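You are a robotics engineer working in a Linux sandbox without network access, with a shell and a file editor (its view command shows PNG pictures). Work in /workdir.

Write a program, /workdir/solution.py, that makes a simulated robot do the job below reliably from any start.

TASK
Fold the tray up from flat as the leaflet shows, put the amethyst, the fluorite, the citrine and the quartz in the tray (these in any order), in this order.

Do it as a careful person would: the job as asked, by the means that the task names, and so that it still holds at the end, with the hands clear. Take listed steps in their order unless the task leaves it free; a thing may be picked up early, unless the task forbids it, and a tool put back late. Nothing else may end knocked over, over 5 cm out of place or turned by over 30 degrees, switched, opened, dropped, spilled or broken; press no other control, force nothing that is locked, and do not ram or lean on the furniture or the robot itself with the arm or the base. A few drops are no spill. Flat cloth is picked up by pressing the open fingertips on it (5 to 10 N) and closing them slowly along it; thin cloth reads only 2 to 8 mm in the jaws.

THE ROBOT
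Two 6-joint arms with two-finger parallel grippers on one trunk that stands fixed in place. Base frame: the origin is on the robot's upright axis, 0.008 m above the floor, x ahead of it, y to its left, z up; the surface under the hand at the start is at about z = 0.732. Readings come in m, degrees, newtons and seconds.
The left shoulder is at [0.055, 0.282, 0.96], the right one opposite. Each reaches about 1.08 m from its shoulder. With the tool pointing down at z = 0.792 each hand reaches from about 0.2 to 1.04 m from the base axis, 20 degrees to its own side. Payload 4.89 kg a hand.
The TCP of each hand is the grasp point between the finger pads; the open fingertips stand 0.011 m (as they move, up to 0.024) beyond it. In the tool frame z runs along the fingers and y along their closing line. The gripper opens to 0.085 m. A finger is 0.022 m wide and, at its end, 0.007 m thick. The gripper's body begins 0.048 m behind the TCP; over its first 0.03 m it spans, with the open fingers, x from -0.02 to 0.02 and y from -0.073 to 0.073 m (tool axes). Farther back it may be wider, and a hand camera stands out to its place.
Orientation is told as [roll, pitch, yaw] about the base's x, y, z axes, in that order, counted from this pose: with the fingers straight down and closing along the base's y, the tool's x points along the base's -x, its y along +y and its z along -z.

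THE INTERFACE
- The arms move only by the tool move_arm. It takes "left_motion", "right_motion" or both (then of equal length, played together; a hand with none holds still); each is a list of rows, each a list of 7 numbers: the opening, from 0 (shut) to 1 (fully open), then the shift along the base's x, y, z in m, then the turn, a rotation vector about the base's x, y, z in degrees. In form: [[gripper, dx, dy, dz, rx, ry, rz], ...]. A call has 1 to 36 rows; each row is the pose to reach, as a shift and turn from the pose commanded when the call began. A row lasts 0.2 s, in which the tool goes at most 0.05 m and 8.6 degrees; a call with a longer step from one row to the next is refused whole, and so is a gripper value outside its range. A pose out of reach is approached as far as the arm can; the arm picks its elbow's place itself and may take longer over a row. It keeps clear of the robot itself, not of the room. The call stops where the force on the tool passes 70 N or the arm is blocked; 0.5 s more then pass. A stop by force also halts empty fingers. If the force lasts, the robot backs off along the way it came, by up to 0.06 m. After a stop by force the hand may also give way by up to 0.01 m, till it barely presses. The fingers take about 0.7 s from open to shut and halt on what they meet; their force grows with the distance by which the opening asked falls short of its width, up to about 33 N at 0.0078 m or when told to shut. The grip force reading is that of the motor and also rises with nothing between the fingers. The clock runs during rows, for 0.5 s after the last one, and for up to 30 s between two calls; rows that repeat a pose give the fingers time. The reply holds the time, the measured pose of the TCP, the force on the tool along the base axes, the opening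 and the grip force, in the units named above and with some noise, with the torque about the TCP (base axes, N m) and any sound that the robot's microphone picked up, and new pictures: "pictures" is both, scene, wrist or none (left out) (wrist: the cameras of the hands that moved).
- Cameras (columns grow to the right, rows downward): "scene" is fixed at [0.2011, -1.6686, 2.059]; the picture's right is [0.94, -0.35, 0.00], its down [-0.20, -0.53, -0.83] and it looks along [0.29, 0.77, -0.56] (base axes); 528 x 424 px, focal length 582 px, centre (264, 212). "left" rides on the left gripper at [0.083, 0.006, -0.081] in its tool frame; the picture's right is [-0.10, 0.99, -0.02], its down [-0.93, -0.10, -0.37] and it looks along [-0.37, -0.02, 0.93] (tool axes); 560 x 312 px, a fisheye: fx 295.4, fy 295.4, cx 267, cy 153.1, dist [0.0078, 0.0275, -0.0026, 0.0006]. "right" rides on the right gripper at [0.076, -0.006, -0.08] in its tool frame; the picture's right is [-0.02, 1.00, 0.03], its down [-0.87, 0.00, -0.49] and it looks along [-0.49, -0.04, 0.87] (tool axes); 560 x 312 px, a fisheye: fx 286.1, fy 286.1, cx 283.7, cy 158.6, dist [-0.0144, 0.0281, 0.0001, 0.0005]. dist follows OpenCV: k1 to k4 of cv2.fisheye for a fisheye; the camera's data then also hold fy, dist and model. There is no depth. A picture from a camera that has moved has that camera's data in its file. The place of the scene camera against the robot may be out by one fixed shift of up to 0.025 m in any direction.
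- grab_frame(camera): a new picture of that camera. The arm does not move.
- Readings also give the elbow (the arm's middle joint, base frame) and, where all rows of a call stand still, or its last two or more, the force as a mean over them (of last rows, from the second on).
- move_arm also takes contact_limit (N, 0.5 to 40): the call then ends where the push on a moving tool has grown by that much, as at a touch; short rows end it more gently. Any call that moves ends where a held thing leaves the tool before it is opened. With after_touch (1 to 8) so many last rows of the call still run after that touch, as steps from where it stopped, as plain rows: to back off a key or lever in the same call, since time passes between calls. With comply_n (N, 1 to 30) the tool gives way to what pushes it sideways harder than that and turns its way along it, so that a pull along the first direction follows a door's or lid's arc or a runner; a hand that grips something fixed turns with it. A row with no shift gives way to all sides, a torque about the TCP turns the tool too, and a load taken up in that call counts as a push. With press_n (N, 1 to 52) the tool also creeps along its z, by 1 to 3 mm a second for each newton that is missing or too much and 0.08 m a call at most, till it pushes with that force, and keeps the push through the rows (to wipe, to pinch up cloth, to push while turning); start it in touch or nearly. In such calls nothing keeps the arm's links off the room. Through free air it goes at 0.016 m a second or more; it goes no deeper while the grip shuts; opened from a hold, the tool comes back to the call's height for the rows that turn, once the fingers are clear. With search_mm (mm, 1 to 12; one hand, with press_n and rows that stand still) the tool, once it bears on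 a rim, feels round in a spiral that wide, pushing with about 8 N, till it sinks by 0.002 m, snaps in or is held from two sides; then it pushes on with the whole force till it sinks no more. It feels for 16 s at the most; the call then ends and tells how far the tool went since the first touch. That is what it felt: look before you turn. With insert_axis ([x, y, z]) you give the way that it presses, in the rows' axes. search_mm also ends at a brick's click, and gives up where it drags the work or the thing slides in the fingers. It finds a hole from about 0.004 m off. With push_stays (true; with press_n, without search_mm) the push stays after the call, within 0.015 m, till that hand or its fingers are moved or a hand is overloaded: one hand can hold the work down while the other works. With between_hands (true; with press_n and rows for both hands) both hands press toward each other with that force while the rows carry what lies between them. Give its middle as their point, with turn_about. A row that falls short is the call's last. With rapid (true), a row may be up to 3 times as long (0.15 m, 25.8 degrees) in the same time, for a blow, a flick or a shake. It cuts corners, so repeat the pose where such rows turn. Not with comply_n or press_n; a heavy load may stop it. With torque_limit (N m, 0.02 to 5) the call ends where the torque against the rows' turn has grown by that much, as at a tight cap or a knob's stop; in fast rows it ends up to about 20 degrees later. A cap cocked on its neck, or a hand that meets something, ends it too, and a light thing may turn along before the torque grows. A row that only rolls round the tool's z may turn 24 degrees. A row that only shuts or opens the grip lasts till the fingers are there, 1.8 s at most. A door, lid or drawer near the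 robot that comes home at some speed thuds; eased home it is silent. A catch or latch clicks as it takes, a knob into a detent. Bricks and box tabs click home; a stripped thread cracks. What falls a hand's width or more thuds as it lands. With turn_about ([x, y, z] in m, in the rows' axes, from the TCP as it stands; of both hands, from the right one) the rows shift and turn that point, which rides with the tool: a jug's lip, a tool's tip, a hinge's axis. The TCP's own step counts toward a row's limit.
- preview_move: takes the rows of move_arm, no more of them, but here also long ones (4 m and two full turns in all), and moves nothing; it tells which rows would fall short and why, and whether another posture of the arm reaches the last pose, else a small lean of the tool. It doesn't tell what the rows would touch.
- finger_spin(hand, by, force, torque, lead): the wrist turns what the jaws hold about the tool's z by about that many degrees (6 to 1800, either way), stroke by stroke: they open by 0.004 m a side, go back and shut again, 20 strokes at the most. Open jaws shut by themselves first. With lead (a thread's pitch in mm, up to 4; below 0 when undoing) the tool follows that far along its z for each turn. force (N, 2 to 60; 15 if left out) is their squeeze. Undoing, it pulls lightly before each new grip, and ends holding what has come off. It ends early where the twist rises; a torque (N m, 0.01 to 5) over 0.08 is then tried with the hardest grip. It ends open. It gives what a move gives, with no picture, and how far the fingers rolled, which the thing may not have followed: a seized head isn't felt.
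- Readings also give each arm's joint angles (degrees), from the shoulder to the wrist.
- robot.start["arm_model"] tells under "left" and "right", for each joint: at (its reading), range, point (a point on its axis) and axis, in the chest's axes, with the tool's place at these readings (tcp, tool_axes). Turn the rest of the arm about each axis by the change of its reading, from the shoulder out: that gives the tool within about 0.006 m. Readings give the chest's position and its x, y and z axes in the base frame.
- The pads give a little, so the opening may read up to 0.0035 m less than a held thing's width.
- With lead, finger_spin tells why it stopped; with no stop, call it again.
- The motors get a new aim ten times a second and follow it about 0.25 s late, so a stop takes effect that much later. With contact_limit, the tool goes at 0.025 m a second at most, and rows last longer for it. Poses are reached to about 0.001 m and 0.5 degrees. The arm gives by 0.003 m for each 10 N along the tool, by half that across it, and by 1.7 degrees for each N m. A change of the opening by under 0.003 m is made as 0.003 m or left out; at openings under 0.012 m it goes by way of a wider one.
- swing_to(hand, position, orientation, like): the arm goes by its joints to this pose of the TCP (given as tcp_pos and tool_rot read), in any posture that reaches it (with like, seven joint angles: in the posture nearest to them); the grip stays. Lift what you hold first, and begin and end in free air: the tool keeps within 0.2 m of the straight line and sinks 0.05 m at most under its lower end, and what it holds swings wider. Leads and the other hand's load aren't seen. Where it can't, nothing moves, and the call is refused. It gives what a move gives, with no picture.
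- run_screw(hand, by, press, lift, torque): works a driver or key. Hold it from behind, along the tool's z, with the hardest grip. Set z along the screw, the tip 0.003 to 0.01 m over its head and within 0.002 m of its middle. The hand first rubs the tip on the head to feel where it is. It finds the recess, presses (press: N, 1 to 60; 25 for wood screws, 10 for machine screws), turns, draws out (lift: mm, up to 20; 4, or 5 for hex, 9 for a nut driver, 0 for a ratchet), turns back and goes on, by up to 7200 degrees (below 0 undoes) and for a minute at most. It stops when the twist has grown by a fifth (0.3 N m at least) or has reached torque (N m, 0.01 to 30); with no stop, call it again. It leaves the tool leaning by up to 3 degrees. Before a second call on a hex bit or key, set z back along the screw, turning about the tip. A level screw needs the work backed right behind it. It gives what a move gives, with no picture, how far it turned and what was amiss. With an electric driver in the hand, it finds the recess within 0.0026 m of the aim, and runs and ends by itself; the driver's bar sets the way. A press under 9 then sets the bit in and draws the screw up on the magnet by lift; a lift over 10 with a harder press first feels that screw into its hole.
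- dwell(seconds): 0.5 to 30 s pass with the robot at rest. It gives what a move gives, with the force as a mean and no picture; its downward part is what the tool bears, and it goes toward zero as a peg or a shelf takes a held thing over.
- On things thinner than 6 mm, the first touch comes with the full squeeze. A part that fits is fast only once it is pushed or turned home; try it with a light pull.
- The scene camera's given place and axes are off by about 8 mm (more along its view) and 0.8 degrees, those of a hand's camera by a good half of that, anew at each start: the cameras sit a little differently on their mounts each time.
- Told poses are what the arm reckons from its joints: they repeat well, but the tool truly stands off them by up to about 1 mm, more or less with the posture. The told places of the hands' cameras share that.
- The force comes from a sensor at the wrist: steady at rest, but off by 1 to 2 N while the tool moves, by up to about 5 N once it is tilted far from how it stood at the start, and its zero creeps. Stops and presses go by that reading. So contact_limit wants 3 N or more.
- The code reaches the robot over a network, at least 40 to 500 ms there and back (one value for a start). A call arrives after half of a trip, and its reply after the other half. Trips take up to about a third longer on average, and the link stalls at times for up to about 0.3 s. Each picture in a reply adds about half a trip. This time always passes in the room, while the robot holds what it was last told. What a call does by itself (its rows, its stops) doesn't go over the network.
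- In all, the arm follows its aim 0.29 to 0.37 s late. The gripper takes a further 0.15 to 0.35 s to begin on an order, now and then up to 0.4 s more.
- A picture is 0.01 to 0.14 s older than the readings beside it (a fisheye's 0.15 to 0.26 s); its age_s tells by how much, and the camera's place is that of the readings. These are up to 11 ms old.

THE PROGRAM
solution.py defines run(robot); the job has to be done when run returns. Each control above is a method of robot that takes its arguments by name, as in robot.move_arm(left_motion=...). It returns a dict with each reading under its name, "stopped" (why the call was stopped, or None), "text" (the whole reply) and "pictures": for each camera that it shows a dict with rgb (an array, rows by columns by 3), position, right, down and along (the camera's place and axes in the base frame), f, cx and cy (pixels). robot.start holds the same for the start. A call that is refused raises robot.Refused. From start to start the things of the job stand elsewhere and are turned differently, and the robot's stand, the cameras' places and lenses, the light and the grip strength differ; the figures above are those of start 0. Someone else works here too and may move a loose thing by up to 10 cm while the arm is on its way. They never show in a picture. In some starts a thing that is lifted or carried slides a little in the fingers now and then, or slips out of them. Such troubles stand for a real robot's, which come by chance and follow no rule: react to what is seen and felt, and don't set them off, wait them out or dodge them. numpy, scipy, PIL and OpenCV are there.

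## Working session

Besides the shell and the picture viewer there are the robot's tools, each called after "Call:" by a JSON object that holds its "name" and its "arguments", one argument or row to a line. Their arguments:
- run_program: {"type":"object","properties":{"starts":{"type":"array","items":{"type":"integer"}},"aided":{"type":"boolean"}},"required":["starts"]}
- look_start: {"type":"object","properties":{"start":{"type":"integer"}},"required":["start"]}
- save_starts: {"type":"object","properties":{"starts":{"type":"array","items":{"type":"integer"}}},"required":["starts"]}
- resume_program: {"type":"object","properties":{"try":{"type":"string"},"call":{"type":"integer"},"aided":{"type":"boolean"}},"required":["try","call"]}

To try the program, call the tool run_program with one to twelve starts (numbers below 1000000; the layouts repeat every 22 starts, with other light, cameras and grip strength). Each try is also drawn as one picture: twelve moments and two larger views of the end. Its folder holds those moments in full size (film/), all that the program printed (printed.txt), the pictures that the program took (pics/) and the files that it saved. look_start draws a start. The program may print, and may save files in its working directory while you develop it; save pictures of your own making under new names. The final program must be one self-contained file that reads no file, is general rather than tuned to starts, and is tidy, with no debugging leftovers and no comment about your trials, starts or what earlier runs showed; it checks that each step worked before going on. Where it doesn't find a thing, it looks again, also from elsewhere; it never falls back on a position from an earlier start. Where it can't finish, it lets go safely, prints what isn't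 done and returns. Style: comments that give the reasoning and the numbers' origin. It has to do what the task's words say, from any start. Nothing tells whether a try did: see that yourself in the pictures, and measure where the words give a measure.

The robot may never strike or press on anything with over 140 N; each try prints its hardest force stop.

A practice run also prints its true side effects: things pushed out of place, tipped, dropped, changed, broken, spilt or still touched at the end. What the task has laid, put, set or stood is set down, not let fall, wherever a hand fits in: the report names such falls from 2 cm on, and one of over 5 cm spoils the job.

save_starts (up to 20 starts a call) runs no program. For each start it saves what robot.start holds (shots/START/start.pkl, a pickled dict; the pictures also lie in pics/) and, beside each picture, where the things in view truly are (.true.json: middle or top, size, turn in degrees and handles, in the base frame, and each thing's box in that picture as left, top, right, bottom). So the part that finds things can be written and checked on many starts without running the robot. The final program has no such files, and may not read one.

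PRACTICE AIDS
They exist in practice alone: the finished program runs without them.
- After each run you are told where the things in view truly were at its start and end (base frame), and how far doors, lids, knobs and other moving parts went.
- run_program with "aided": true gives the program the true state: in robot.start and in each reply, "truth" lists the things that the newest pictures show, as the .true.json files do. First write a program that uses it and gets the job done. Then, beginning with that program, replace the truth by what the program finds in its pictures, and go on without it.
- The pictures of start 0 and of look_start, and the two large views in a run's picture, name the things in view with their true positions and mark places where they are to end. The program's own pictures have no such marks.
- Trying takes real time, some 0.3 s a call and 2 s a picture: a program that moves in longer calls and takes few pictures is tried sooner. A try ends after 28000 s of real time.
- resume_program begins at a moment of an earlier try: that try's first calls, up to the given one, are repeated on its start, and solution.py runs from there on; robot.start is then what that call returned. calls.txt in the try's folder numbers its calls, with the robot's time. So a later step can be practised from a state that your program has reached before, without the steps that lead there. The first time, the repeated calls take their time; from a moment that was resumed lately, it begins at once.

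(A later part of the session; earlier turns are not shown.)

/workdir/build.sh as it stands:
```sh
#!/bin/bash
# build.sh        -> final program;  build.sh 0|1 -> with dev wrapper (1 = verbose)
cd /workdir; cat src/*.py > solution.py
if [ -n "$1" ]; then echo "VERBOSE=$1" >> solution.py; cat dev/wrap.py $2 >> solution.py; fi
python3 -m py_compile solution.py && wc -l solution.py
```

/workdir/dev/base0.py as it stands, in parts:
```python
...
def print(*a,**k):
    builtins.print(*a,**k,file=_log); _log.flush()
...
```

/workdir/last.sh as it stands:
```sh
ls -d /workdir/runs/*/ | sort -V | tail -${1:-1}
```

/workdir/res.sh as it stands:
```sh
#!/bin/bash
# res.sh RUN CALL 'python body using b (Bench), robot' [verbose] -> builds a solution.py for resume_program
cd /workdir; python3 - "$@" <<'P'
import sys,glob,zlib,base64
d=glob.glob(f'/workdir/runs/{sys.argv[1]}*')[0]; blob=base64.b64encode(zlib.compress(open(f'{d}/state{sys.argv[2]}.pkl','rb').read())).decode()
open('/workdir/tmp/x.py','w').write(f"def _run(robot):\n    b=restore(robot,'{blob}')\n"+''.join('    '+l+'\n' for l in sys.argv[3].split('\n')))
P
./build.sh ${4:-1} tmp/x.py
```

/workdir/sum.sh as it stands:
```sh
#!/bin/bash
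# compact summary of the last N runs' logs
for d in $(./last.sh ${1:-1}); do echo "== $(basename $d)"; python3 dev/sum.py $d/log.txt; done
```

Call:
{"name": "run_program", "arguments": {
  "starts": [128,129,130,131,110,111,114],
  "aided": true
}}

```text
start 128: the program ran to its end; ended at 791 s after 323 calls; force stops 0; side effects: none; picture: runs/045_start128/film.png
truly, at the start (base frame, m): tray middle [0.847, 0.024, 0.735], turned 62.0 degrees; amethyst middle [0.826, 0.331, 0.757], turned 31.0 degrees; tray inside top [0.843, 0.026, 0.736], turned 62.0 degrees; fluorite middle [0.877, 0.253, 0.754], turned 13.0 degrees; citrine middle [0.767, -0.376, 0.754], turned -156.0 degrees; quartz middle [0.895, -0.271, 0.753], turned 73.0 degrees; tray left inner wall middle [0.76, -0.136, 0.735], turned to 0.0 degrees (shut 90.0, open 0.0); tray left wall top middle [0.773, -0.112, 0.735], turned to 0.0 degrees (shut 90.0, open 0.0); tray left back ear middle [0.704, -0.047, 0.735], turned to 0.0 degrees (shut 90.0, open 0.0); tray left outer wall middle [0.786, -0.088, 0.735], turned to 0.0 degrees (shut 90.0, open 0.0); tray right back ear middle [0.828, 0.182, 0.735], turned to 0.0 degrees (shut 90.0, open 0.0); tray left front ear middle [0.866, -0.135, 0.735], turned to 0.0 degrees (shut 90.0, open 0.0); tray back wall middle [0.765, 0.068, 0.735], turned to 0.0 degrees (shut 90.0, open 0.0); hide paste tub middle [0.874, -0.515, 0.783], turned 161.0 degrees; tray right inner wall middle [0.933, 0.184, 0.735], turned to 0.0 degrees (shut 90.0, open 0.0); tray right wall top middle [0.92, 0.16, 0.735], turned to 0.0 degrees (shut 90.0, open 0.0)
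truly, at the end (base frame, m): tray middle [0.736, 0.026, 0.735], turned -85.0 degrees; amethyst middle [0.765, 0.066, 0.76], turned 3.0 degrees; tray inside top [0.74, 0.027, 0.736], turned -85.0 degrees; fluorite middle [0.702, 0.06, 0.757], turned 5.0 degrees; citrine middle [0.709, -0.012, 0.757], turned -175.0 degrees; quartz middle [0.773, -0.007, 0.756], turned 5.0 degrees; hide paste tub middle [0.874, -0.515, 0.783], turned 161.0 degrees
truly, parts that move: tray left inner wall turns from 90 (shut) to 0 (open) degrees: 0 at the start, 0 to 109.7 on the way, 90.8 at the end; tray left wall top turns from 90 (shut) to 0 (open) degrees: 0 at the start, 0 to 99.2 on the way, 88.3 at the end; tray left back ear turns from 90 (shut) to 0 (open) degrees: 0 at the start, -20.5 to 165.6 on the way, 89.6 at the end; tray left outer wall turns from 90 (shut) to 0 (open) degrees: 0 at the start, 0 to 90.5 on the way, 89.4 at the end; tray right back ear turns from 90 (shut) to 0 (open) degrees: 0 at the start, -20.5 to 165.8 on the way, 89.6 at the end; tray left front ear turns from 90 (shut) to 0 (open) degrees: 0 at the start, -21.7 to 166.6 on the way, 89.6 at the end; tray back wall turns from 90 (shut) to 0 (open) degrees: 0 at the start, 0 to 143.3 on the way, 89.4 at the end; tray right inner wall turns from 90 (shut) to 0 (open) degrees: 0 at the start, 0 to 102.2 on the way, 89.4 at the end

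start 129: the program ran to its end; ended at 763 s after 317 calls; force stops 0; side effects: none; picture: runs/045_start129/film.png
truly, at the start (base frame, m): tray middle [0.868, 0.035, 0.735], turned -99.0 degrees; amethyst middle [0.84, 0.306, 0.755], turned 60.0 degrees; tray inside top [0.872, 0.035, 0.736], turned -99.0 degrees; fluorite middle [0.707, 0.214, 0.756], turned -11.0 degrees; citrine middle [0.774, -0.267, 0.755], turned -108.0 degrees; quartz middle [0.881, -0.385, 0.755], turned -37.0 degrees; tray left front ear middle [0.799, 0.179, 0.735], turned to 0.0 degrees (shut 90.0, open 0.0); tray front wall middle [0.776, 0.05, 0.735], turned to 0.0 degrees (shut 90.0, open 0.0); tray left outer wall middle [0.889, 0.161, 0.735], turned to 0.0 degrees (shut 90.0, open 0.0); tray left wall top middle [0.893, 0.188, 0.735], turned to 0.0 degrees (shut 90.0, open 0.0); tray right front ear middle [0.757, -0.079, 0.735], turned to 0.0 degrees (shut 90.0, open 0.0); tray left inner wall middle [0.898, 0.215, 0.735], turned to 0.0 degrees (shut 90.0, open 0.0); tray right inner wall middle [0.839, -0.144, 0.735], turned to 0.0 degrees (shut 90.0, open 0.0)
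truly, at the end (base frame, m): tray middle [0.712, 0.024, 0.735], turned 92.0 degrees; amethyst middle [0.743, 0.063, 0.758], turned 2.0 degrees; tray inside top [0.708, 0.023, 0.736], turned 92.0 degrees; fluorite middle [0.679, 0.06, 0.759], turned 2.0 degrees; citrine middle [0.746, -0.012, 0.758], turned -178.0 degrees; quartz middle [0.682, -0.014, 0.758], turned 2.0 degrees; specimen jar middle [0.932, -0.543, 0.805], turned 66.0 degrees
truly, parts that move: tray left front ear turns from 90 (shut) to 0 (open) degrees: 0 at the start, -23.6 to 165.7 on the way, 89.6 at the end; tray front wall turns from 90 (shut) to 0 (open) degrees: 0 at the start, 0 to 144.4 on the way, 89.4 at the end; tray left outer wall turns from 90 (shut) to 0 (open) degrees: 0 at the start, 0 to 90.6 on the way, 89.4 at the end; tray left wall top turns from 90 (shut) to 0 (open) degrees: 0 at the start, 0 to 99.8 on the way, 89.3 at the end; tray right front ear turns from 90 (shut) to 0 (open) degrees: 0 at the start, -23.6 to 165.3 on the way, 89.6 at the end; tray left inner wall turns from 90 (shut) to 0 (open) degrees: 0 at the start, 0 to 109 on the way, 89.8 at the end; tray right inner wall turns from 90 (shut) to 0 (open) degrees: 0 at the start, 0 to 109.6 on the way, 89.5 at the end; tray right wall top turns from 90 (shut) to 0 (open) degrees: 0 at the start, 0 to 99.3 on the way, 89.6 at the end

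start 130: the program ran to its end; ended at 843 s after 344 calls; force stops 0; side effects: none; picture: runs/045_start130/film.png
truly, at the start (base frame, m): tray middle [0.723, -0.038, 0.737], turned -112.0 degrees; amethyst middle [0.86, 0.221, 0.756], turned -21.0 degrees; tray inside top [0.727, -0.039, 0.739], turned -112.0 degrees; fluorite middle [0.649, 0.192, 0.758], turned 172.0 degrees; citrine middle [0.924, -0.251, 0.756], turned 100.0 degrees; quartz middle [0.927, -0.102, 0.755], turned 74.0 degrees; tray right inner wall middle [0.656, -0.207, 0.737], turned to 0.0 degrees (shut 90.0, open 0.0); tray right wall top middle [0.666, -0.182, 0.737], turned to 0.0 degrees (shut 90.0, open 0.0); tray right outer wall middle [0.676, -0.156, 0.737], turned to 0.0 degrees (shut 90.0, open 0.0); tray right back ear middle [0.76, -0.193, 0.737], turned to 0.0 degrees (shut 90.0, open 0.0); tray right front ear middle [0.59, -0.125, 0.737], turned to 0.0 degrees (shut 90.0, open 0.0); tray left front ear middle [0.687, 0.117, 0.737], turned to 0.0 degrees (shut 90.0, open 0.0); tray back wall middle [0.81, -0.072, 0.737], turned to 0.0 degrees (shut 90.0, open 0.0); tray front wall middle [0.637, -0.003, 0.737], turned to 0.0 degrees (shut 90.0, open 0.0); tray left inner wall middle [0.791, 0.131, 0.737], turned to 0.0 degrees (shut 90.0, open 0.0); tray left wall top middle [0.781, 0.106, 0.737], turned to 0.0 degrees (shut 90.0, open 0.0)
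truly, at the end (base frame, m): tray middle [0.689, -0.017, 0.737], turned 91.0 degrees; amethyst middle [0.721, 0.021, 0.759], turned 1.0 degrees; tray inside top [0.685, -0.017, 0.739], turned 91.0 degrees; fluorite middle [0.657, 0.02, 0.761], turned -178.0 degrees; citrine middle [0.659, -0.054, 0.759], turned -178.0 degrees; quartz middle [0.722, -0.053, 0.758], turned 1.0 degrees; bark perch log middle [0.927, -0.472, 0.844], turned -9.0 degrees
truly, parts that move: tray right inner wall turns from 90 (shut) to 0 (open) degrees: 0 at the start, 0 to 109.1 on the way, 89.6 at the end; tray right wall top turns from 90 (shut) to 0 (open) degrees: 0 at the start, 0 to 99.3 on the way, 89.6 at the end; tray right outer wall turns from 90 (shut) to 0 (open) degrees: 0 at the start, 0 to 90.5 on the way, 89.4 at the end; tray right back ear turns from 90 (shut) to 0 (open) degrees: 0 at the start, -24 to 166.2 on the way, 89.6 at the end; tray right front ear turns from 90 (shut) to 0 (open) degrees: 0 at the start, -25.4 to 167.1 on the way, 89.6 at the end; tray left front ear turns from 90 (shut) to 0 (open) degrees: 0 at the start, -25.4 to 166.2 on the way, 89.6 at the end; tray back wall turns from 90 (shut) to 0 (open) degrees: 0 at the start, 0 to 144.6 on the way, 89.7 at the end; tray front wall turns from 90 (shut) to 0 (open) degrees: 0 at the start, 0 to 145.1 on the way, 89.4 at the end

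start 131: the program ran to its end; ended at 876 s after 318 calls; force stops 0; side effects: none; picture: runs/045_start131/film.png
truly, at the start (base frame, m): tray middle [0.844, 0.007, 0.749], turned 73.0 degrees; amethyst middle [0.739, 0.381, 0.77], turned 48.0 degrees; tray inside top [0.841, 0.008, 0.75], turned 73.0 degrees; fluorite middle [0.895, 0.376, 0.77], turned -58.0 degrees; citrine middle [0.674, -0.128, 0.769], turned 12.0 degrees; quartz middle [0.897, -0.425, 0.768], turned 85.0 degrees; tray left back ear middle [0.718, -0.091, 0.749], turned to 0.0 degrees (shut 90.0, open 0.0); tray left inner wall middle [0.791, -0.167, 0.749], turned to 0.0 degrees (shut 90.0, open 0.0); tray left wall top middle [0.799, -0.141, 0.749], turned to 0.0 degrees (shut 90.0, open 0.0); tray left outer wall middle [0.807, -0.115, 0.749], turned to 0.0 degrees (shut 90.0, open 0.0); tray back wall middle [0.755, 0.034, 0.749], turned to 0.0 degrees (shut 90.0, open 0.0); tray left front ear middle [0.894, -0.145, 0.749], turned to 0.0 degrees (shut 90.0, open 0.0); tray right back ear middle [0.795, 0.158, 0.749], turned to 0.0 degrees (shut 90.0, open 0.0)
truly, at the end (base frame, m): tray middle [0.735, -0.007, 0.749], turned -96.0 degrees; amethyst middle [0.772, 0.027, 0.773], turned -6.0 degrees; tray inside top [0.739, -0.007, 0.75], turned -96.0 degrees; fluorite middle [0.709, 0.033, 0.773], turned -7.0 degrees; citrine middle [0.763, -0.047, 0.772], turned -6.0 degrees; quartz middle [0.697, -0.039, 0.771], turned -5.0 degrees; specimen jar middle [0.843, -0.641, 0.818], turned -135.0 degrees
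truly, parts that move: tray left back ear turns from 90 (shut) to 0 (open) degrees: 0 at the start, -24.7 to 166.8 on the way, 89.6 at the end; tray left inner wall turns from 90 (shut) to 0 (open) degrees: 0 at the start, 0 to 109.5 on the way, 91.6 at the end; tray left wall top turns from 90 (shut) to 0 (open) degrees: 0 at the start, 0 to 98.9 on the way, 87.5 at the end; tray left outer wall turns from 90 (shut) to 0 (open) degrees: 0 at the start, 0 to 90.6 on the way, 89.4 at the end; tray back wall turns from 90 (shut) to 0 (open) degrees: 0 at the start, 0 to 144.8 on the way, 89.4 at the end; tray left front ear turns from 90 (shut) to 0 (open) degrees: 0 at the start, -24.9 to 165.4 on the way, 89.6 at the end; tray right back ear turns from 90 (shut) to 0 (open) degrees: 0 at the start, -24.7 to 166 on the way, 89.6 at the end; tray right outer wall turns from 90 (shut) to 0 (open) degrees: 0 at the start, 0 to 90.5 on the way, 89.4 at the end

start 110: the program ran to its end; ended at 830 s after 345 calls; force stops 0; side effects: none; picture: runs/045_start110/film.png
truly, at the start (base frame, m): tray middle [0.842, 0.044, 0.733], turned -106.0 degrees; amethyst middle [0.997, 0.379, 0.753], turned 118.0 degrees; tray inside top [0.846, 0.042, 0.735], turned -106.0 degrees; fluorite middle [0.695, 0.186, 0.754], turned 96.0 degrees; citrine middle [0.824, -0.307, 0.754], turned 114.0 degrees; quartz middle [0.724, -0.272, 0.752], turned 90.0 degrees; tray right inner wall middle [0.791, -0.131, 0.733], turned to 0.0 degrees (shut 90.0, open 0.0); tray right wall top middle [0.799, -0.105, 0.733], turned to 0.0 degrees (shut 90.0, open 0.0); tray right front ear middle [0.718, -0.056, 0.733], turned to 0.0 degrees (shut 90.0, open 0.0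); tray right outer wall middle [0.807, -0.079, 0.733], turned to 0.0 degrees (shut 90.0, open 0.0); mounted finch middle [0.915, -0.512, 0.809], turned -148.0 degrees; tray left front ear middle [0.79, 0.194, 0.733], turned to 0.0 degrees (shut 90.0, open 0.0); tray right back ear middle [0.894, -0.107, 0.733], turned to 0.0 degrees (shut 90.0, open 0.0); tray front wall middle [0.752, 0.069, 0.733], turned to 0.0 degrees (shut 90.0, open 0.0)
truly, at the end (base frame, m): tray middle [0.707, 0.021, 0.733], turned 90.0 degrees; amethyst middle [0.674, 0.058, 0.756], turned 1.0 degrees; tray inside top [0.703, 0.021, 0.735], turned 90.0 degrees; fluorite middle [0.739, 0.059, 0.757], turned -180.0 degrees; citrine middle [0.675, -0.017, 0.757], turned -180.0 degrees; quartz middle [0.738, -0.017, 0.755], turned 0.0 degrees
truly, parts that move: tray right inner wall turns from 90 (shut) to 0 (open) degrees: 0 at the start, 0 to 99.8 on the way, 90.9 at the end; tray right wall top turns from 90 (shut) to 0 (open) degrees: 0 at the start, 0 to 99.2 on the way, 88.3 at the end; tray right front ear turns from 90 (shut) to 0 (open) degrees: 0 at the start, -24.5 to 165.5 on the way, 89.6 at the end; tray right outer wall turns from 90 (shut) to 0 (open) degrees: 0 at the start, 0 to 90.5 on the way, 89.4 at the end; tray left front ear turns from 90 (shut) to 0 (open) degrees: 0 at the start, -24.5 to 166.2 on the way, 89.6 at the end; tray right back ear turns from 90 (shut) to 0 (open) degrees: 0 at the start, -22.2 to 165.7 on the way, 89.6 at the end; tray front wall turns from 90 (shut) to 0 (open) degrees: 0 at the start, 0 to 144.8 on the way, 89.4 at the end; tray left outer wall turns from 90 (shut) to 0 (open) degrees: 0 at the start, 0 to 90.5 on the way,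 89.4 at the end

start 111: the program ran to its end; ended at 831 s after 340 calls; force stops 0; side effects: none; picture: runs/045_start111/film.png
truly, at the start (base frame, m): tray middle [0.766, 0.246, 0.737], turned 138.0 degrees; amethyst middle [0.736, 0.575, 0.757], turned 91.0 degrees; tray inside top [0.763, 0.243, 0.738], turned 138.0 degrees; fluorite middle [0.961, 0.454, 0.757], turned 36.0 degrees; citrine middle [0.733, -0.031, 0.757], turned 154.0 degrees; quartz middle [0.828, -0.013, 0.756], turned -130.0 degrees; tray right inner wall middle [0.631, 0.368, 0.737], turned to 0.0 degrees (shut 90.0, open 0.0); tray right wall top middle [0.651, 0.35, 0.737], turned to 0.0 degrees (shut 90.0, open 0.0); tray right outer wall middle [0.671, 0.332, 0.737], turned to 0.0 degrees (shut 90.0, open 0.0); tray right front ear middle [0.731, 0.402, 0.737], turned to 0.0 degrees (shut 90.0, open 0.0); tray right back ear middle [0.607, 0.266, 0.737], turned to 0.0 degrees (shut 90.0, open 0.0); tray left back ear middle [0.801, 0.091, 0.737], turned to 0.0 degrees (shut 90.0, open 0.0); tray front wall middle [0.828, 0.315, 0.737], turned to 0.0 degrees (shut 90.0, open 0.0); tray back wall middle [0.703, 0.177, 0.737], turned to 0.0 degrees (shut 90.0, open 0.0); plaster tub middle [0.667, 0.729, 0.785], turned 109.0 degrees; tray left outer wall middle [0.86, 0.161, 0.737], turned to 0.0 degrees (shut 90.0, open 0.0)
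truly, at the end (base frame, m): tray middle [0.718, 0.111, 0.737], turned -83.0 degrees; amethyst middle [0.682, 0.145, 0.76], turned 8.0 degrees; tray inside top [0.722, 0.112, 0.738], turned -83.0 degrees; fluorite middle [0.746, 0.152, 0.76], turned 7.0 degrees; citrine middle [0.692, 0.072, 0.76], turned -173.0 degrees; quartz middle [0.754, 0.079, 0.759], turned -173.0 degrees; tray left wall top middle [0.706, 0.211, 0.785], turned to 89.0 degrees (shut 90.0, open 0.0); plaster tub middle [0.667, 0.729, 0.785], turned 109.0 degrees; tray left outer wall middle [0.706, 0.214, 0.761], turned to 89.4 degrees (shut 90.0, open 0.0); tray left inner wall middle [0.707, 0.207, 0.761], turned to 90.1 degrees (shut 90.0, open 0.0)
truly, parts that move: tray right inner wall turns from 90 (shut) to 0 (open) degrees: 0 at the start, 0 to 108.7 on the way, 89.4 at the end; tray right wall top turns from 90 (shut) to 0 (open) degrees: 0 at the start, 0 to 99.4 on the way, 89.7 at the end; tray right outer wall turns from 90 (shut) to 0 (open) degrees: 0 at the start, 0 to 90.5 on the way, 89.4 at the end; tray right front ear turns from 90 (shut) to 0 (open) degrees: 0 at the start, -19.9 to 167 on the way, 89.6 at the end; tray right back ear turns from 90 (shut) to 0 (open) degrees: 0 at the start, -23.1 to 166.2 on the way, 89.6 at the end; tray left back ear turns from 90 (shut) to 0 (open) degrees: 0 at the start, -23.1 to 165.4 on the way, 89.6 at the end; tray front wall turns from 90 (shut) to 0 (open) degrees: 0 at the start, 0 to 143.1 on the way, 90 at the end; tray back wall turns from 90 (shut) to 0 (open) degrees: 0 at the start, 0 to 144.3 on the way, 89.4 at the end

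start 114: the program ran to its end; ended at 799 s after 333 calls; force stops 0; side effects: none; picture: runs/045_start114/film.png
truly, at the start (base frame, m): tray middle [0.788, -0.093, 0.746], turned 81.0 degrees; amethyst middle [1.011, 0.222, 0.768], turned 131.0 degrees; tray inside top [0.784, -0.093, 0.748], turned 81.0 degrees; fluorite middle [0.834, 0.25, 0.769], turned -133.0 degrees; citrine middle [0.706, -0.409, 0.768], turned 65.0 degrees; quartz middle [0.984, -0.117, 0.765], turned -99.0 degrees; tray left inner wall middle [0.759, -0.273, 0.746], turned to 0.0 degrees (shut 90.0, open 0.0); tray left wall top middle [0.764, -0.246, 0.746], turned to 0.0 degrees (shut 90.0, open 0.0); tray left back ear middle [0.677, -0.207, 0.746], turned to 0.0 degrees (shut 90.0, open 0.0); tray left outer wall middle [0.768, -0.219, 0.746], turned to 0.0 degrees (shut 90.0, open 0.0); tray left front ear middle [0.858, -0.237, 0.746], turned to 0.0 degrees (shut 90.0, open 0.0); tray right back ear middle [0.719, 0.05, 0.746], turned to 0.0 degrees (shut 90.0, open 0.0); tray back wall middle [0.696, -0.078, 0.746], turned to 0.0 degrees (shut 90.0, open 0.0); tray right inner wall middle [0.817, 0.086, 0.746], turned to 0.0 degrees (shut 90.0, open 0.0); tray right wall top middle [0.813, 0.06, 0.746], turned to 0.0 degrees (shut 90.0, open 0.0); tray right outer wall middle [0.809, 0.033, 0.746], turned to 0.0 degrees (shut 90.0, open 0.0)
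truly, at the end (base frame, m): tray middle [0.72, -0.017, 0.746], turned -89.0 degrees; amethyst middle [0.688, 0.02, 0.771], turned -180.0 degrees; tray inside top [0.724, -0.017, 0.748], turned -89.0 degrees; fluorite middle [0.752, 0.02, 0.772], turned -180.0 degrees; citrine middle [0.689, -0.055, 0.771], turned 0.0 degrees; quartz middle [0.753, -0.054, 0.768], turned -178.0 degrees
truly, parts that move: tray left inner wall turns from 90 (shut) to 0 (open) degrees: 0 at the start, 0 to 98.9 on the way, 90.7 at the end; tray left wall top turns from 90 (shut) to 0 (open) degrees: 0 at the start, 0 to 99.5 on the way, 88.5 at the end; tray left back ear turns from 90 (shut) to 0 (open) degrees: 0 at the start, -22 to 166.1 on the way, 89.6 at the end; tray left outer wall turns from 90 (shut) to 0 (open) degrees: 0 at the start, 0 to 90.5 on the way, 89.4 at the end; tray left front ear turns from 90 (shut) to 0 (open) degrees: 0 at the start, -21.4 to 167.1 on the way, 89.6 at the end; tray right back ear turns from 90 (shut) to 0 (open) degrees: 0 at the start, -22 to 165.7 on the way, 89.6 at the end; tray back wall turns from 90 (shut) to 0 (open) degrees: 0 at the start, 0 to 143.8 on the way, 89.4 at the end; tray right inner wall turns from 90 (shut) to 0 (open) degrees: 0 at the start, 0 to 109.2 on the way, 92.3 at the end
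```

```bash
cd /workdir; ./sum.sh 7 | cut -c1-330; python3 - <<'E'
import glob,re,numpy as np
for f in sorted(glob.glob('/workdir/runs/0[34]*/log.txt')):
    if int(f.split('/')[3][:3])<33: continue
    last={}
    for l in open(f):
        w=l.split()
        for n,v in re.findall(r'(tray|amet|fluo|citr|quar)=\(([-\d,]+)\)',l):
            v=np.array(eval(v))
            if n in last and np.abs(v-last[n])[:2].max()>12 and w[2] not in (('slide_blank','shift_by_wall') if n=='tray' else ('carry',)):
                print(f.split('/')[3],*w[:3],n,last[n][[0,1,3]],v[[0,1,3]])
            last[n]=v
E
```

```text
== 045_start110
S map4 to map4 site(0.623,0.02) fluo t c map4 site(0.623,0.02) sl sl sl sl W sh W E E E E Q F F T#187 ** P T#221 ** P in0 sh fluo t c in1 amet t c in1 amet t c in2 quar t c in3 citr t c in4 | err 1.7 share 0.83
== 045_start111
S map4 to map4 site(0.644,0.02) citr t c quar TAKEFAIL#46 map4 site(0.634,0.1) sl sl LOST#76(0.19) S sl sl sl W sh W E E E E Q F F T#203 ** P T#236 ** P in0 sh fluo t c in1 amet t c in2 quar t c in3 citr t c in4 | err 1.8 share 0.84
== 045_start114
S map4 to map4 site(0.637,-0.02) sl sl sl W sh W E E E E Q F F T#155 ** P T#189 ** P in0 sh fluo t c in1 amet t c in1 amet t c in2 quar TAKEFAIL#284 in2 map2 quar t c in3 citr t c in4 | err 1.4 share 0.78
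== 045_start128
S map4 to map4 site(0.653,0.02) fluo t c map4 site(0.653,0.02) sl sl LOST#65(0.18) S sl sl W sh W E E E E Q F F T#185 ** P T#219 ** P in0 sh fluo t c in1 quar t c in2 amet t c in3 citr t c in4 | err 1.4 share 0.82
== 045_start129
S map4 to map4 site(0.629,0.02) fluo t c map4 site(0.629,0.02) sl sl sl W sh W E E E E Q F F T#179 ** P T#212 ** P in0 sh amet t c in1 fluo t c in2 citr t c in3 quar t c in4 | err 1.4 share 0.85
== 045_start130
S map4 to map4 site(0.605,-0.02) fluo t c map4 site(0.605,-0.02) sl sl S sl sl W sh W E E E E Q F F T#193 ** P T#226 ** P in0 sh amet t c in1 fluo t c in2 quar t c in2 quar t c in3 citr t c in4 | err 1.9 share 0.74
== 045_start131
S map4 to map4 site(0.651,-0.) citr t c map4 site(0.651,-0.) sl sl sl W sh W E E E E Q F F T#181 ** P T#216 ** P in0 sh fluo t c in1 quar t c in2 citr t c in3 amet t c in4 | err 2.2 share 0.77
033_start110 #260 t616 take fluo [748 348 180] [ 661  301 -177]
033_start110 #290 t671 let_go fluo [ 744   57 -180] [678  48  18]
033_start110 #337 t781 let_go quar [745 -17   0] [ 665  -15 -159]
033_start110 #351 t813 let_go citr [676 -17 180] [735   1   7]
036_start117 #361 t866 take quar [ 708 -116   -4] [ 752 -168   -7]
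043_start115 #279 t641 take fluo [1001  417 -143] [1047  440 -145]
043_start120 #375 t882 carry tray [764 235  88] [ 785 -314   90]
043_start120 #378 t888 let_go citr [ 786 -379  180] [ 752 -385 -158]
043_start125 #257 t663 carry tray [696 -30  83] [803 285  83]
045_start111 #46 t103 take quar [ 828  -13 -130] [ 853  -78 -131]
045_start114 #284 t697 take quar [ 984 -117  -99] [ 901 -157 -101]
```

```bash
cd /workdir && grep -n SNAP runs/045_start129/log.txt | tail -3; N=$(grep SNAP runs/045_start129/log.txt | tail -1 | sed 's/#\([0-9]*\).*/\1/'); echo $N; ./res.sh 045_start129 $N '
m=Mover(b); b.find_tray()
old=copy.deepcopy(b.tray); b.shift_by_wall(b.tray.moved(b.tray.middle+(0.08,0.04,0),b.tray.yaw+10)); b.tray=old
for mineral,ang in zip([min(b.table.minerals,key=lambda p:np.linalg.norm(p[:2]-q)) for q in ((0.84,0.3),(0.774,-0.267))],(-85,-85)):
    h=b.free_hand(mineral); blk=m.examine(h,mineral); g=m.choose_grip(h,blk); m.take(h,g.pose)
    a=raised(b.rig.aim[h],0.13); b.rig.go(h,[a,a._replace(R=TOOL_DOWN),a._replace(R=turn(Y,ang)@TOOL_DOWN),raised(a._replace(R=turn(Y,ang)@TOOL_DOWN),-0.06)],rest=2)
    b.rig.go(h,[b.rig.aim[h]._replace(width=0.08)],rest=6); b.rig.go(h,[raised(b.rig.aim[h],0.08),a._replace(R=TOOL_DOWN)],rest=2)
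b.look_round()
try: m.fill()
except GiveUp as e: print(e,m.missing)
b.withdraw()'
```

```text
93:#199 SNAP
104:#232 SNAP
109:#244 SNAP
244
1602 solution.py
```

Call:
{"name": "resume_program", "arguments": {
  "try": "045_start129",
  "call": 244,
  "aided": true
}}

```text
start 129: the program ran to its end; ended at 1067 s after 221 calls; force stops 0; side effects: none; picture: runs/046_start129/film.png
truly, at the start (base frame, m): tray middle [0.868, 0.035, 0.735], turned -99.0 degrees; amethyst middle [0.84, 0.306, 0.755], turned 60.0 degrees; tray inside top [0.872, 0.035, 0.736], turned -99.0 degrees; fluorite middle [0.707, 0.214, 0.756], turned -11.0 degrees; citrine middle [0.774, -0.267, 0.755], turned -108.0 degrees; quartz middle [0.881, -0.385, 0.755], turned -37.0 degrees; tray left front ear middle [0.799, 0.179, 0.735], turned to 0.0 degrees (shut 90.0, open 0.0); tray front wall middle [0.776, 0.05, 0.735], turned to 0.0 degrees (shut 90.0, open 0.0); tray left outer wall middle [0.889, 0.161, 0.735], turned to 0.0 degrees (shut 90.0, open 0.0); tray left wall top middle [0.893, 0.188, 0.735], turned to 0.0 degrees (shut 90.0, open 0.0); tray right front ear middle [0.757, -0.079, 0.735], turned to 0.0 degrees (shut 90.0, open 0.0); tray left inner wall middle [0.898, 0.215, 0.735], turned to 0.0 degrees (shut 90.0, open 0.0); tray right inner wall middle [0.839, -0.144, 0.735], turned to 0.0 degrees (shut 90.0, open 0.0)
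truly, at the end (base frame, m): tray middle [0.711, 0.06, 0.735], turned 102.0 degrees; amethyst middle [0.67, 0.095, 0.757], turned 9.0 degrees; tray inside top [0.707, 0.06, 0.736], turned 102.0 degrees; fluorite middle [0.736, 0.104, 0.759], turned 12.0 degrees; citrine middle [0.683, 0.021, 0.761], turned 10.0 degrees; quartz middle [0.752, 0.032, 0.758], turned 11.0 degrees; tray right wall top middle [0.69, 0.158, 0.783], turned to 89.6 degrees (shut 90.0, open 0.0); specimen jar middle [0.932, -0.543, 0.805], turned 66.0 degrees
truly, parts that move: tray left front ear turns from 90 (shut) to 0 (open) degrees: 0 at the start, -23.6 to 165.7 on the way, 89.6 at the end; tray front wall turns from 90 (shut) to 0 (open) degrees: 0 at the start, 0 to 144.4 on the way, 89.4 at the end; tray left outer wall turns from 90 (shut) to 0 (open) degrees: 0 at the start, 0 to 90.6 on the way, 89.4 at the end; tray left wall top turns from 90 (shut) to 0 (open) degrees: 0 at the start, 0 to 99.8 on the way, 89.3 at the end; tray right front ear turns from 90 (shut) to 0 (open) degrees: 0 at the start, -23.6 to 165.3 on the way, 89.6 at the end; tray left inner wall turns from 90 (shut) to 0 (open) degrees: 0 at the start, 0 to 109 on the way, 89.8 at the end; tray right inner wall turns from 90 (shut) to 0 (open) degrees: 0 at the start, 0 to 109.6 on the way, 89.5 at the end; tray right wall top turns from 90 (shut) to 0 (open) degrees: 0 at the start, 0 to 99.3 on the way, 89.6 at the end
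```

```bash
cd /workdir && ./sum.sh 1; grep -E "take|let_go|carry|find_block" runs/046_start129/log.txt | sed 's/ L[-0-9,]*\/\([0-9]*\)\/[0-9]* R[-0-9,]*\/\([0-9]*\)\/[0-9]*/ w\1,\2/' | cut -c1-130; awk -F'[# ]' '$2>=30 && $2<=52' runs/046_start129/log.txt | grep -E "fit_tray|sort_out" | cut -c1-150
```

```text
== 046_start129
sh amet t [#17 the left forearm leant on something, up to 83 N / hardest press of base, trunk or arm so f] [#18 heard: thud / hardest press of base, trunk or arm so far: 40 N] [#19 hardest press of base, trunk or arm so far: 40 N] [#20 hardest press of base, trunk or arm so far: 40 N] [#21 hardest press of base, trunk or arm so far: 40 N] [#23 hardest press of base, trunk or arm so far: 40 N] citr [#25 hardest press of base, trunk or arm so far: 40 N] [#26 hardest press of base, trunk or arm so far: 40 N] [#27 hardest press of base, trunk or arm so far: 40 N] [#28 hardest press of base, trunk or arm so far: 40 N] t [#29 hardest press of base, trunk or arm so far: 40 N] [#30 hardest press of base, trunk or arm so far: 40 N] [#31 hardest press of base, trunk or arm so far: 40 N] [#32 hardest press of base, trunk or arm so far: 40 N] [#33 hardest press of base, trunk or arm so far: 40 N] [# | err 1.5 share 0.87
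#12 t613 find_block [0.84  0.306 0.734] 60 1.00 w76,0 | lfe=90 rfe=90
#16 t625 take True w45,0 | amet=(840,306,773,60,0)
#24 t648 find_block [ 0.774 -0.266  0.734] 72 1.04 w0,75 | amet=(870,375,754,67,100)
#28 t661 take True w0,46 | citr=(773,-267,774,-108,0)
#58 t722 find_block [0.735 0.336 0.734] 0 1.04 w75,0 | 
#62 t734 take True w46,0 | fluo=(736,337,774,1,0)
#65 t743 carry True (37,-33,6) w46,0 | fluo=(736,104,759,12,0)
#68 t748 let_go  w54,0 | 
#74 t758 find_block [0.878 0.372 0.734] 66 0.92 w76,0 | 
#78 t770 take True w42,0 | amet=(877,370,773,64,90)
#81 t780 carry True (36,31,6) w42,0 | amet=(670,91,759,9,89)
#84 t785 let_go  w51,0 | amet=(670,95,757,9,100)
#91 t798 find_block [ 0.781 -0.269  0.734] 93 1.08 w0,76 | 
#93 t806 take False w0,70 | 
#96 t811 let_go  w0,79 | 
#115 t844 find_block [ 0.881 -0.384  0.734] 144 1.04 w0,76 | 
#119 t857 take True w0,46 | quar=(881,-385,774,-36,0)
#122 t867 carry True (-37,-32,6) w0,46 | quar=(752,32,758,11,0)
#125 t872 let_go  w0,54 | 
#134 t895 find_block [ 0.774 -0.268  0.734] 90 0.92 w0,76 | 
#136 t900 take False w0,63 | 
#139 t906 let_go  w0,71 | 
#158 t937 find_block [ 0.781 -0.269  0.734] 93 1.08 w0,75 | 
#160 t945 take False w0,70 | 
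#163 t950 let_go  w0,78 | 
#182 t983 find_block [ 0.773 -0.267  0.734] 90 0.92 w0,76 | 
#184 t989 take False w0,62 | 
#187 t994 let_go  w0,70 | 
#206 t1026 find_block [ 0.783 -0.269  0.734] 93 1.08 w0,76 | 
#210 t1038 take True w0,52 | citr=(757,-269,776,18,130)
#213 t1047 carry True (-37,31,4) w0,52 | citr=(683,20,761,10,130)
#216 t1052 let_go  w0,60 | 
#42 t687 fit_tray [0.03 0.   0.03 0.09 0.02 0.06] err -84.2,-33.7,-0.0;-12.0  L-0,1,1/0/20 R0,-0,0/0/21 | citr=(757,-269,758,20,130)
#42 t687 fit_tray [0.78 0.9  0.9  0.96 0.94 0.97] err 0.6,0.4,-0.0;-0.1  L-0,1,1/0/20 R0,-0,0/0/21 | 
#42 t687 sort_out [(0.736, 0.339), (0.769, -0.27), (0.877, 0.381), (0.883, -0.384)] L-0,1,1/0/20 R0,-0,0/0/21 | 
#44 t694 fit_tray [0.89] err 0.1,0.6,-0.0;0.0  L-0,0,1/0/21 R0,0,-0/0/20 | 
#46 t696 fit_tray [0.91] err 0.3,0.7,-0.0;0.0  L-0,0,1/0/20 R0,0,-0/0/21 | 
```

View /workdir/runs/046_start129/film.png

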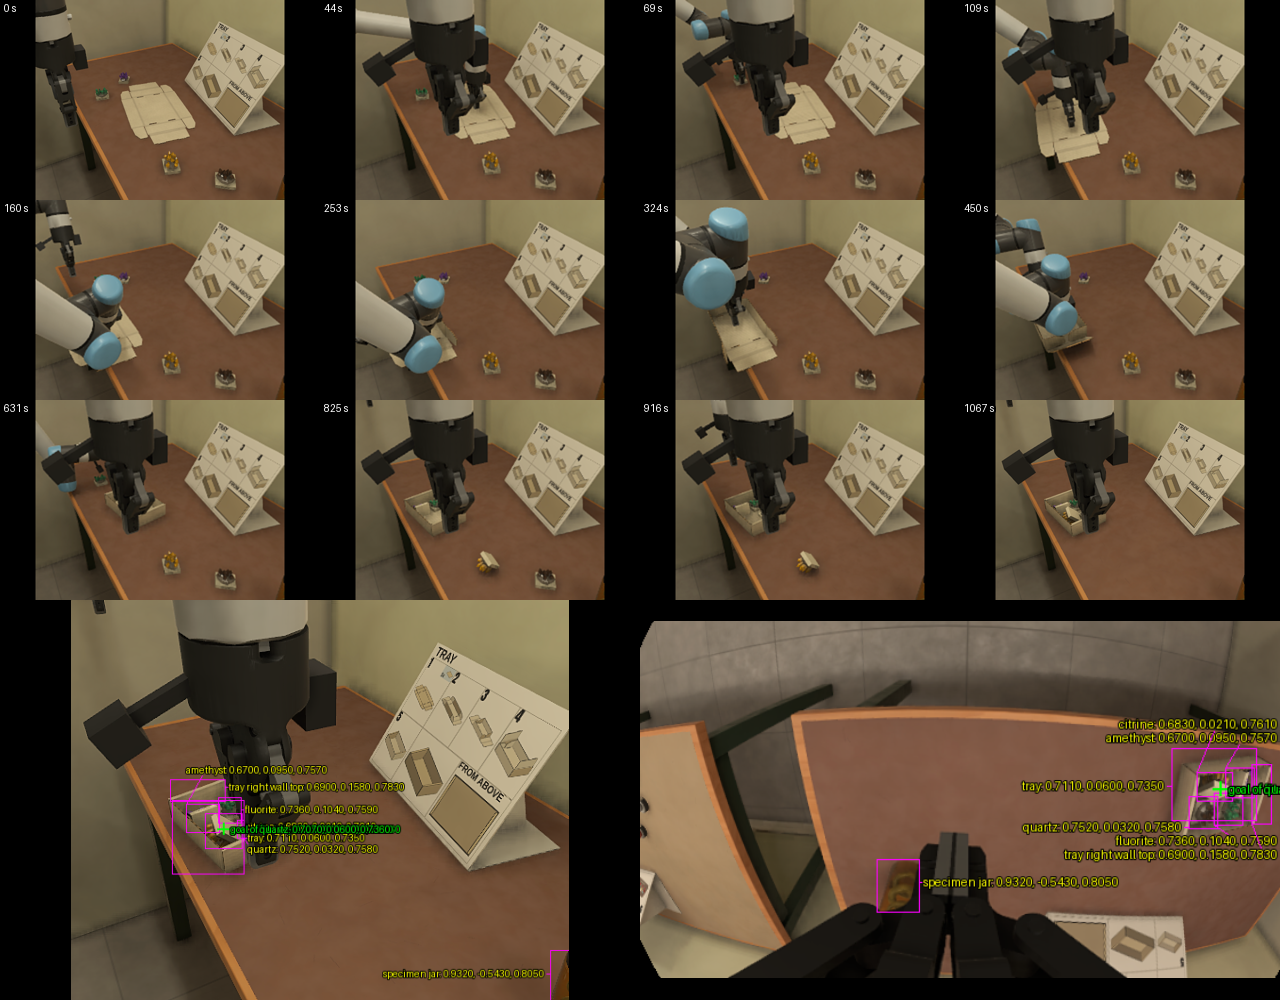

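```bash
cd /workdir; awk 'length>108 {print FILENAME":"FNR": "$0}' src/*.py; python3 -m pyflakes --version 2>/dev/null || echo nopyflakes
```

```text
src/3_tray.py:103:         return [self.moved(self.middle + t * shift, self.yaw + t * turned) for t in np.linspace(0, 1, count)]
src/3_tray.py:143:         return [self.scale * panel.outline @ R.T + t for panel, R, t in zip(PANELS.values(), *self.frames())]
src/3_tray.py:183:         shown = (face_on | cut_on) & (view.read(view.clear, pixels) > 0.99) & ~self.covered(lifted, view.eye)
src/4_table.py:51:             score = (self.grid.read(lighter, lines + RIM * inward) + 0.5 * self.grid.read(change, lines)).mean(1)
src/4_table.py:63:         clear &= (np.abs(self.inside(cells) - 0.16) < 0.13) & (np.abs(cells[..., 1]) < 0.5) & (tray.gap(cells) > 0.03)
src/4_table.py:68:         patches = ndimage.label(ndimage.binary_erosion((rough < outline) & (view.clear > 0), iterations=2))[0]
src/4_table.py:101:         for point in cells[(depth == ndimage.maximum_filter(depth, 15)) & (depth > 0.015) & (depth < 0.036)]:
src/4_table.py:104:             if air.mean() > 0.55 and grid.read(taken, point + ring).mean() < 0.4 and grid.read(others, point):
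src/4_table.py:107:         self.room = ndimage.distance_transform_edt(~ndimage.binary_opening(others, iterations=3)) * grid.step
src/5_strokes.py:108:     return np.min([box_gap(step.local(points), half) for a, b in zip(route, route[1:]) for step in a.steps_to(b)
src/5_strokes.py:144:             route = [tray.moved(tray.middle, tray.yaw), tray.moved(pivot, tray.yaw), tray.moved(pivot, site.yaw), site]
src/5_strokes.py:146:             options.append((500 * short + np.sum(in_the_way(route, minerals)) + 30 * y ** 2 + abs(y - tray.middle[1]),
src/6_job.py:36:         return [within_reach(hand, raised(pose, z - pose.p[2]), 0.005) for pose, z in zip(path, heights)] + [goal]
src/6_job.py:66:                 p=np.array([x + shift, SIDE[hand] * (y + abs(shift)), self.rig.aim[hand].p[2]])))] for hand in HANDS})
src/6_job.py:106:             if np.nanmin(fit_tray(tray, views, (0.015, 0.006, 0.003), mounts=list(rig.mount.values()))) > 0.8:
src/6_job.py:155:             return tip_at(tray.at(end * (END_U + TOP_U) / 2, -0.012, 0.008), turn(Z, 90 * end) @ leaning(tray, "left"), JAW)
src/6_job.py:203:                 self.slide_blank(tray.moved(tray.middle, tray.yaw + np.clip(1.25 * askew + np.sign(askew), -50, 50)),
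src/6_job.py:255:         """Looks where the tray lies, and how far this crease stands. Puts it back if it has left the edge."""
src/6_job.py:258:             bench.hop(OTHER[hand], finger(self.tray, OTHER[hand], 0.2, 0, 0.15, leaning(self.tray, OTHER[hand], 20)))
src/6_job.py:283:             self.rig.go(hand, [self.rig.aim[hand]], rest=7, press_n=force, push_stays=True, insert_axis=[0, 0, -1])
src/6_job.py:363:         self.push(hand, [at(*on_inner_wall(84, 73), 17, width) for width in np.linspace(0, 0.05, 13)], 0.02, rest=2)
src/6_job.py:381:         steps = [[astride(tray, hand, max(90, tipped - 9)), astride(tray, hand, tipped)] for tipped in range(90, 151, 20)]
src/6_job.py:386:             if rig.go(hand, poses, speed=0.02, rest=2) and np.linalg.norm(rig.aim[hand].p - poses[-1].p) > 0.006:
src/6_job.py:464:                     cost = abs(tilt) + (yaw / 30) ** 2 + 30 * (not fits_tray) - 1500 * gap - 5000 * min(heights.min() + 0.003, 0)
src/6_job.py:480:             rig.go(hand, [pose._replace(width=width) for width in np.linspace(wide.width, SQUEEZED, 6)], rest=3)
src/6_job.py:583:                 mineral = min(bench.table.minerals, key=lambda p: (self.misses_at(p), p[1] < 0, bench.tray.gap(p)))
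nopyflakes
```

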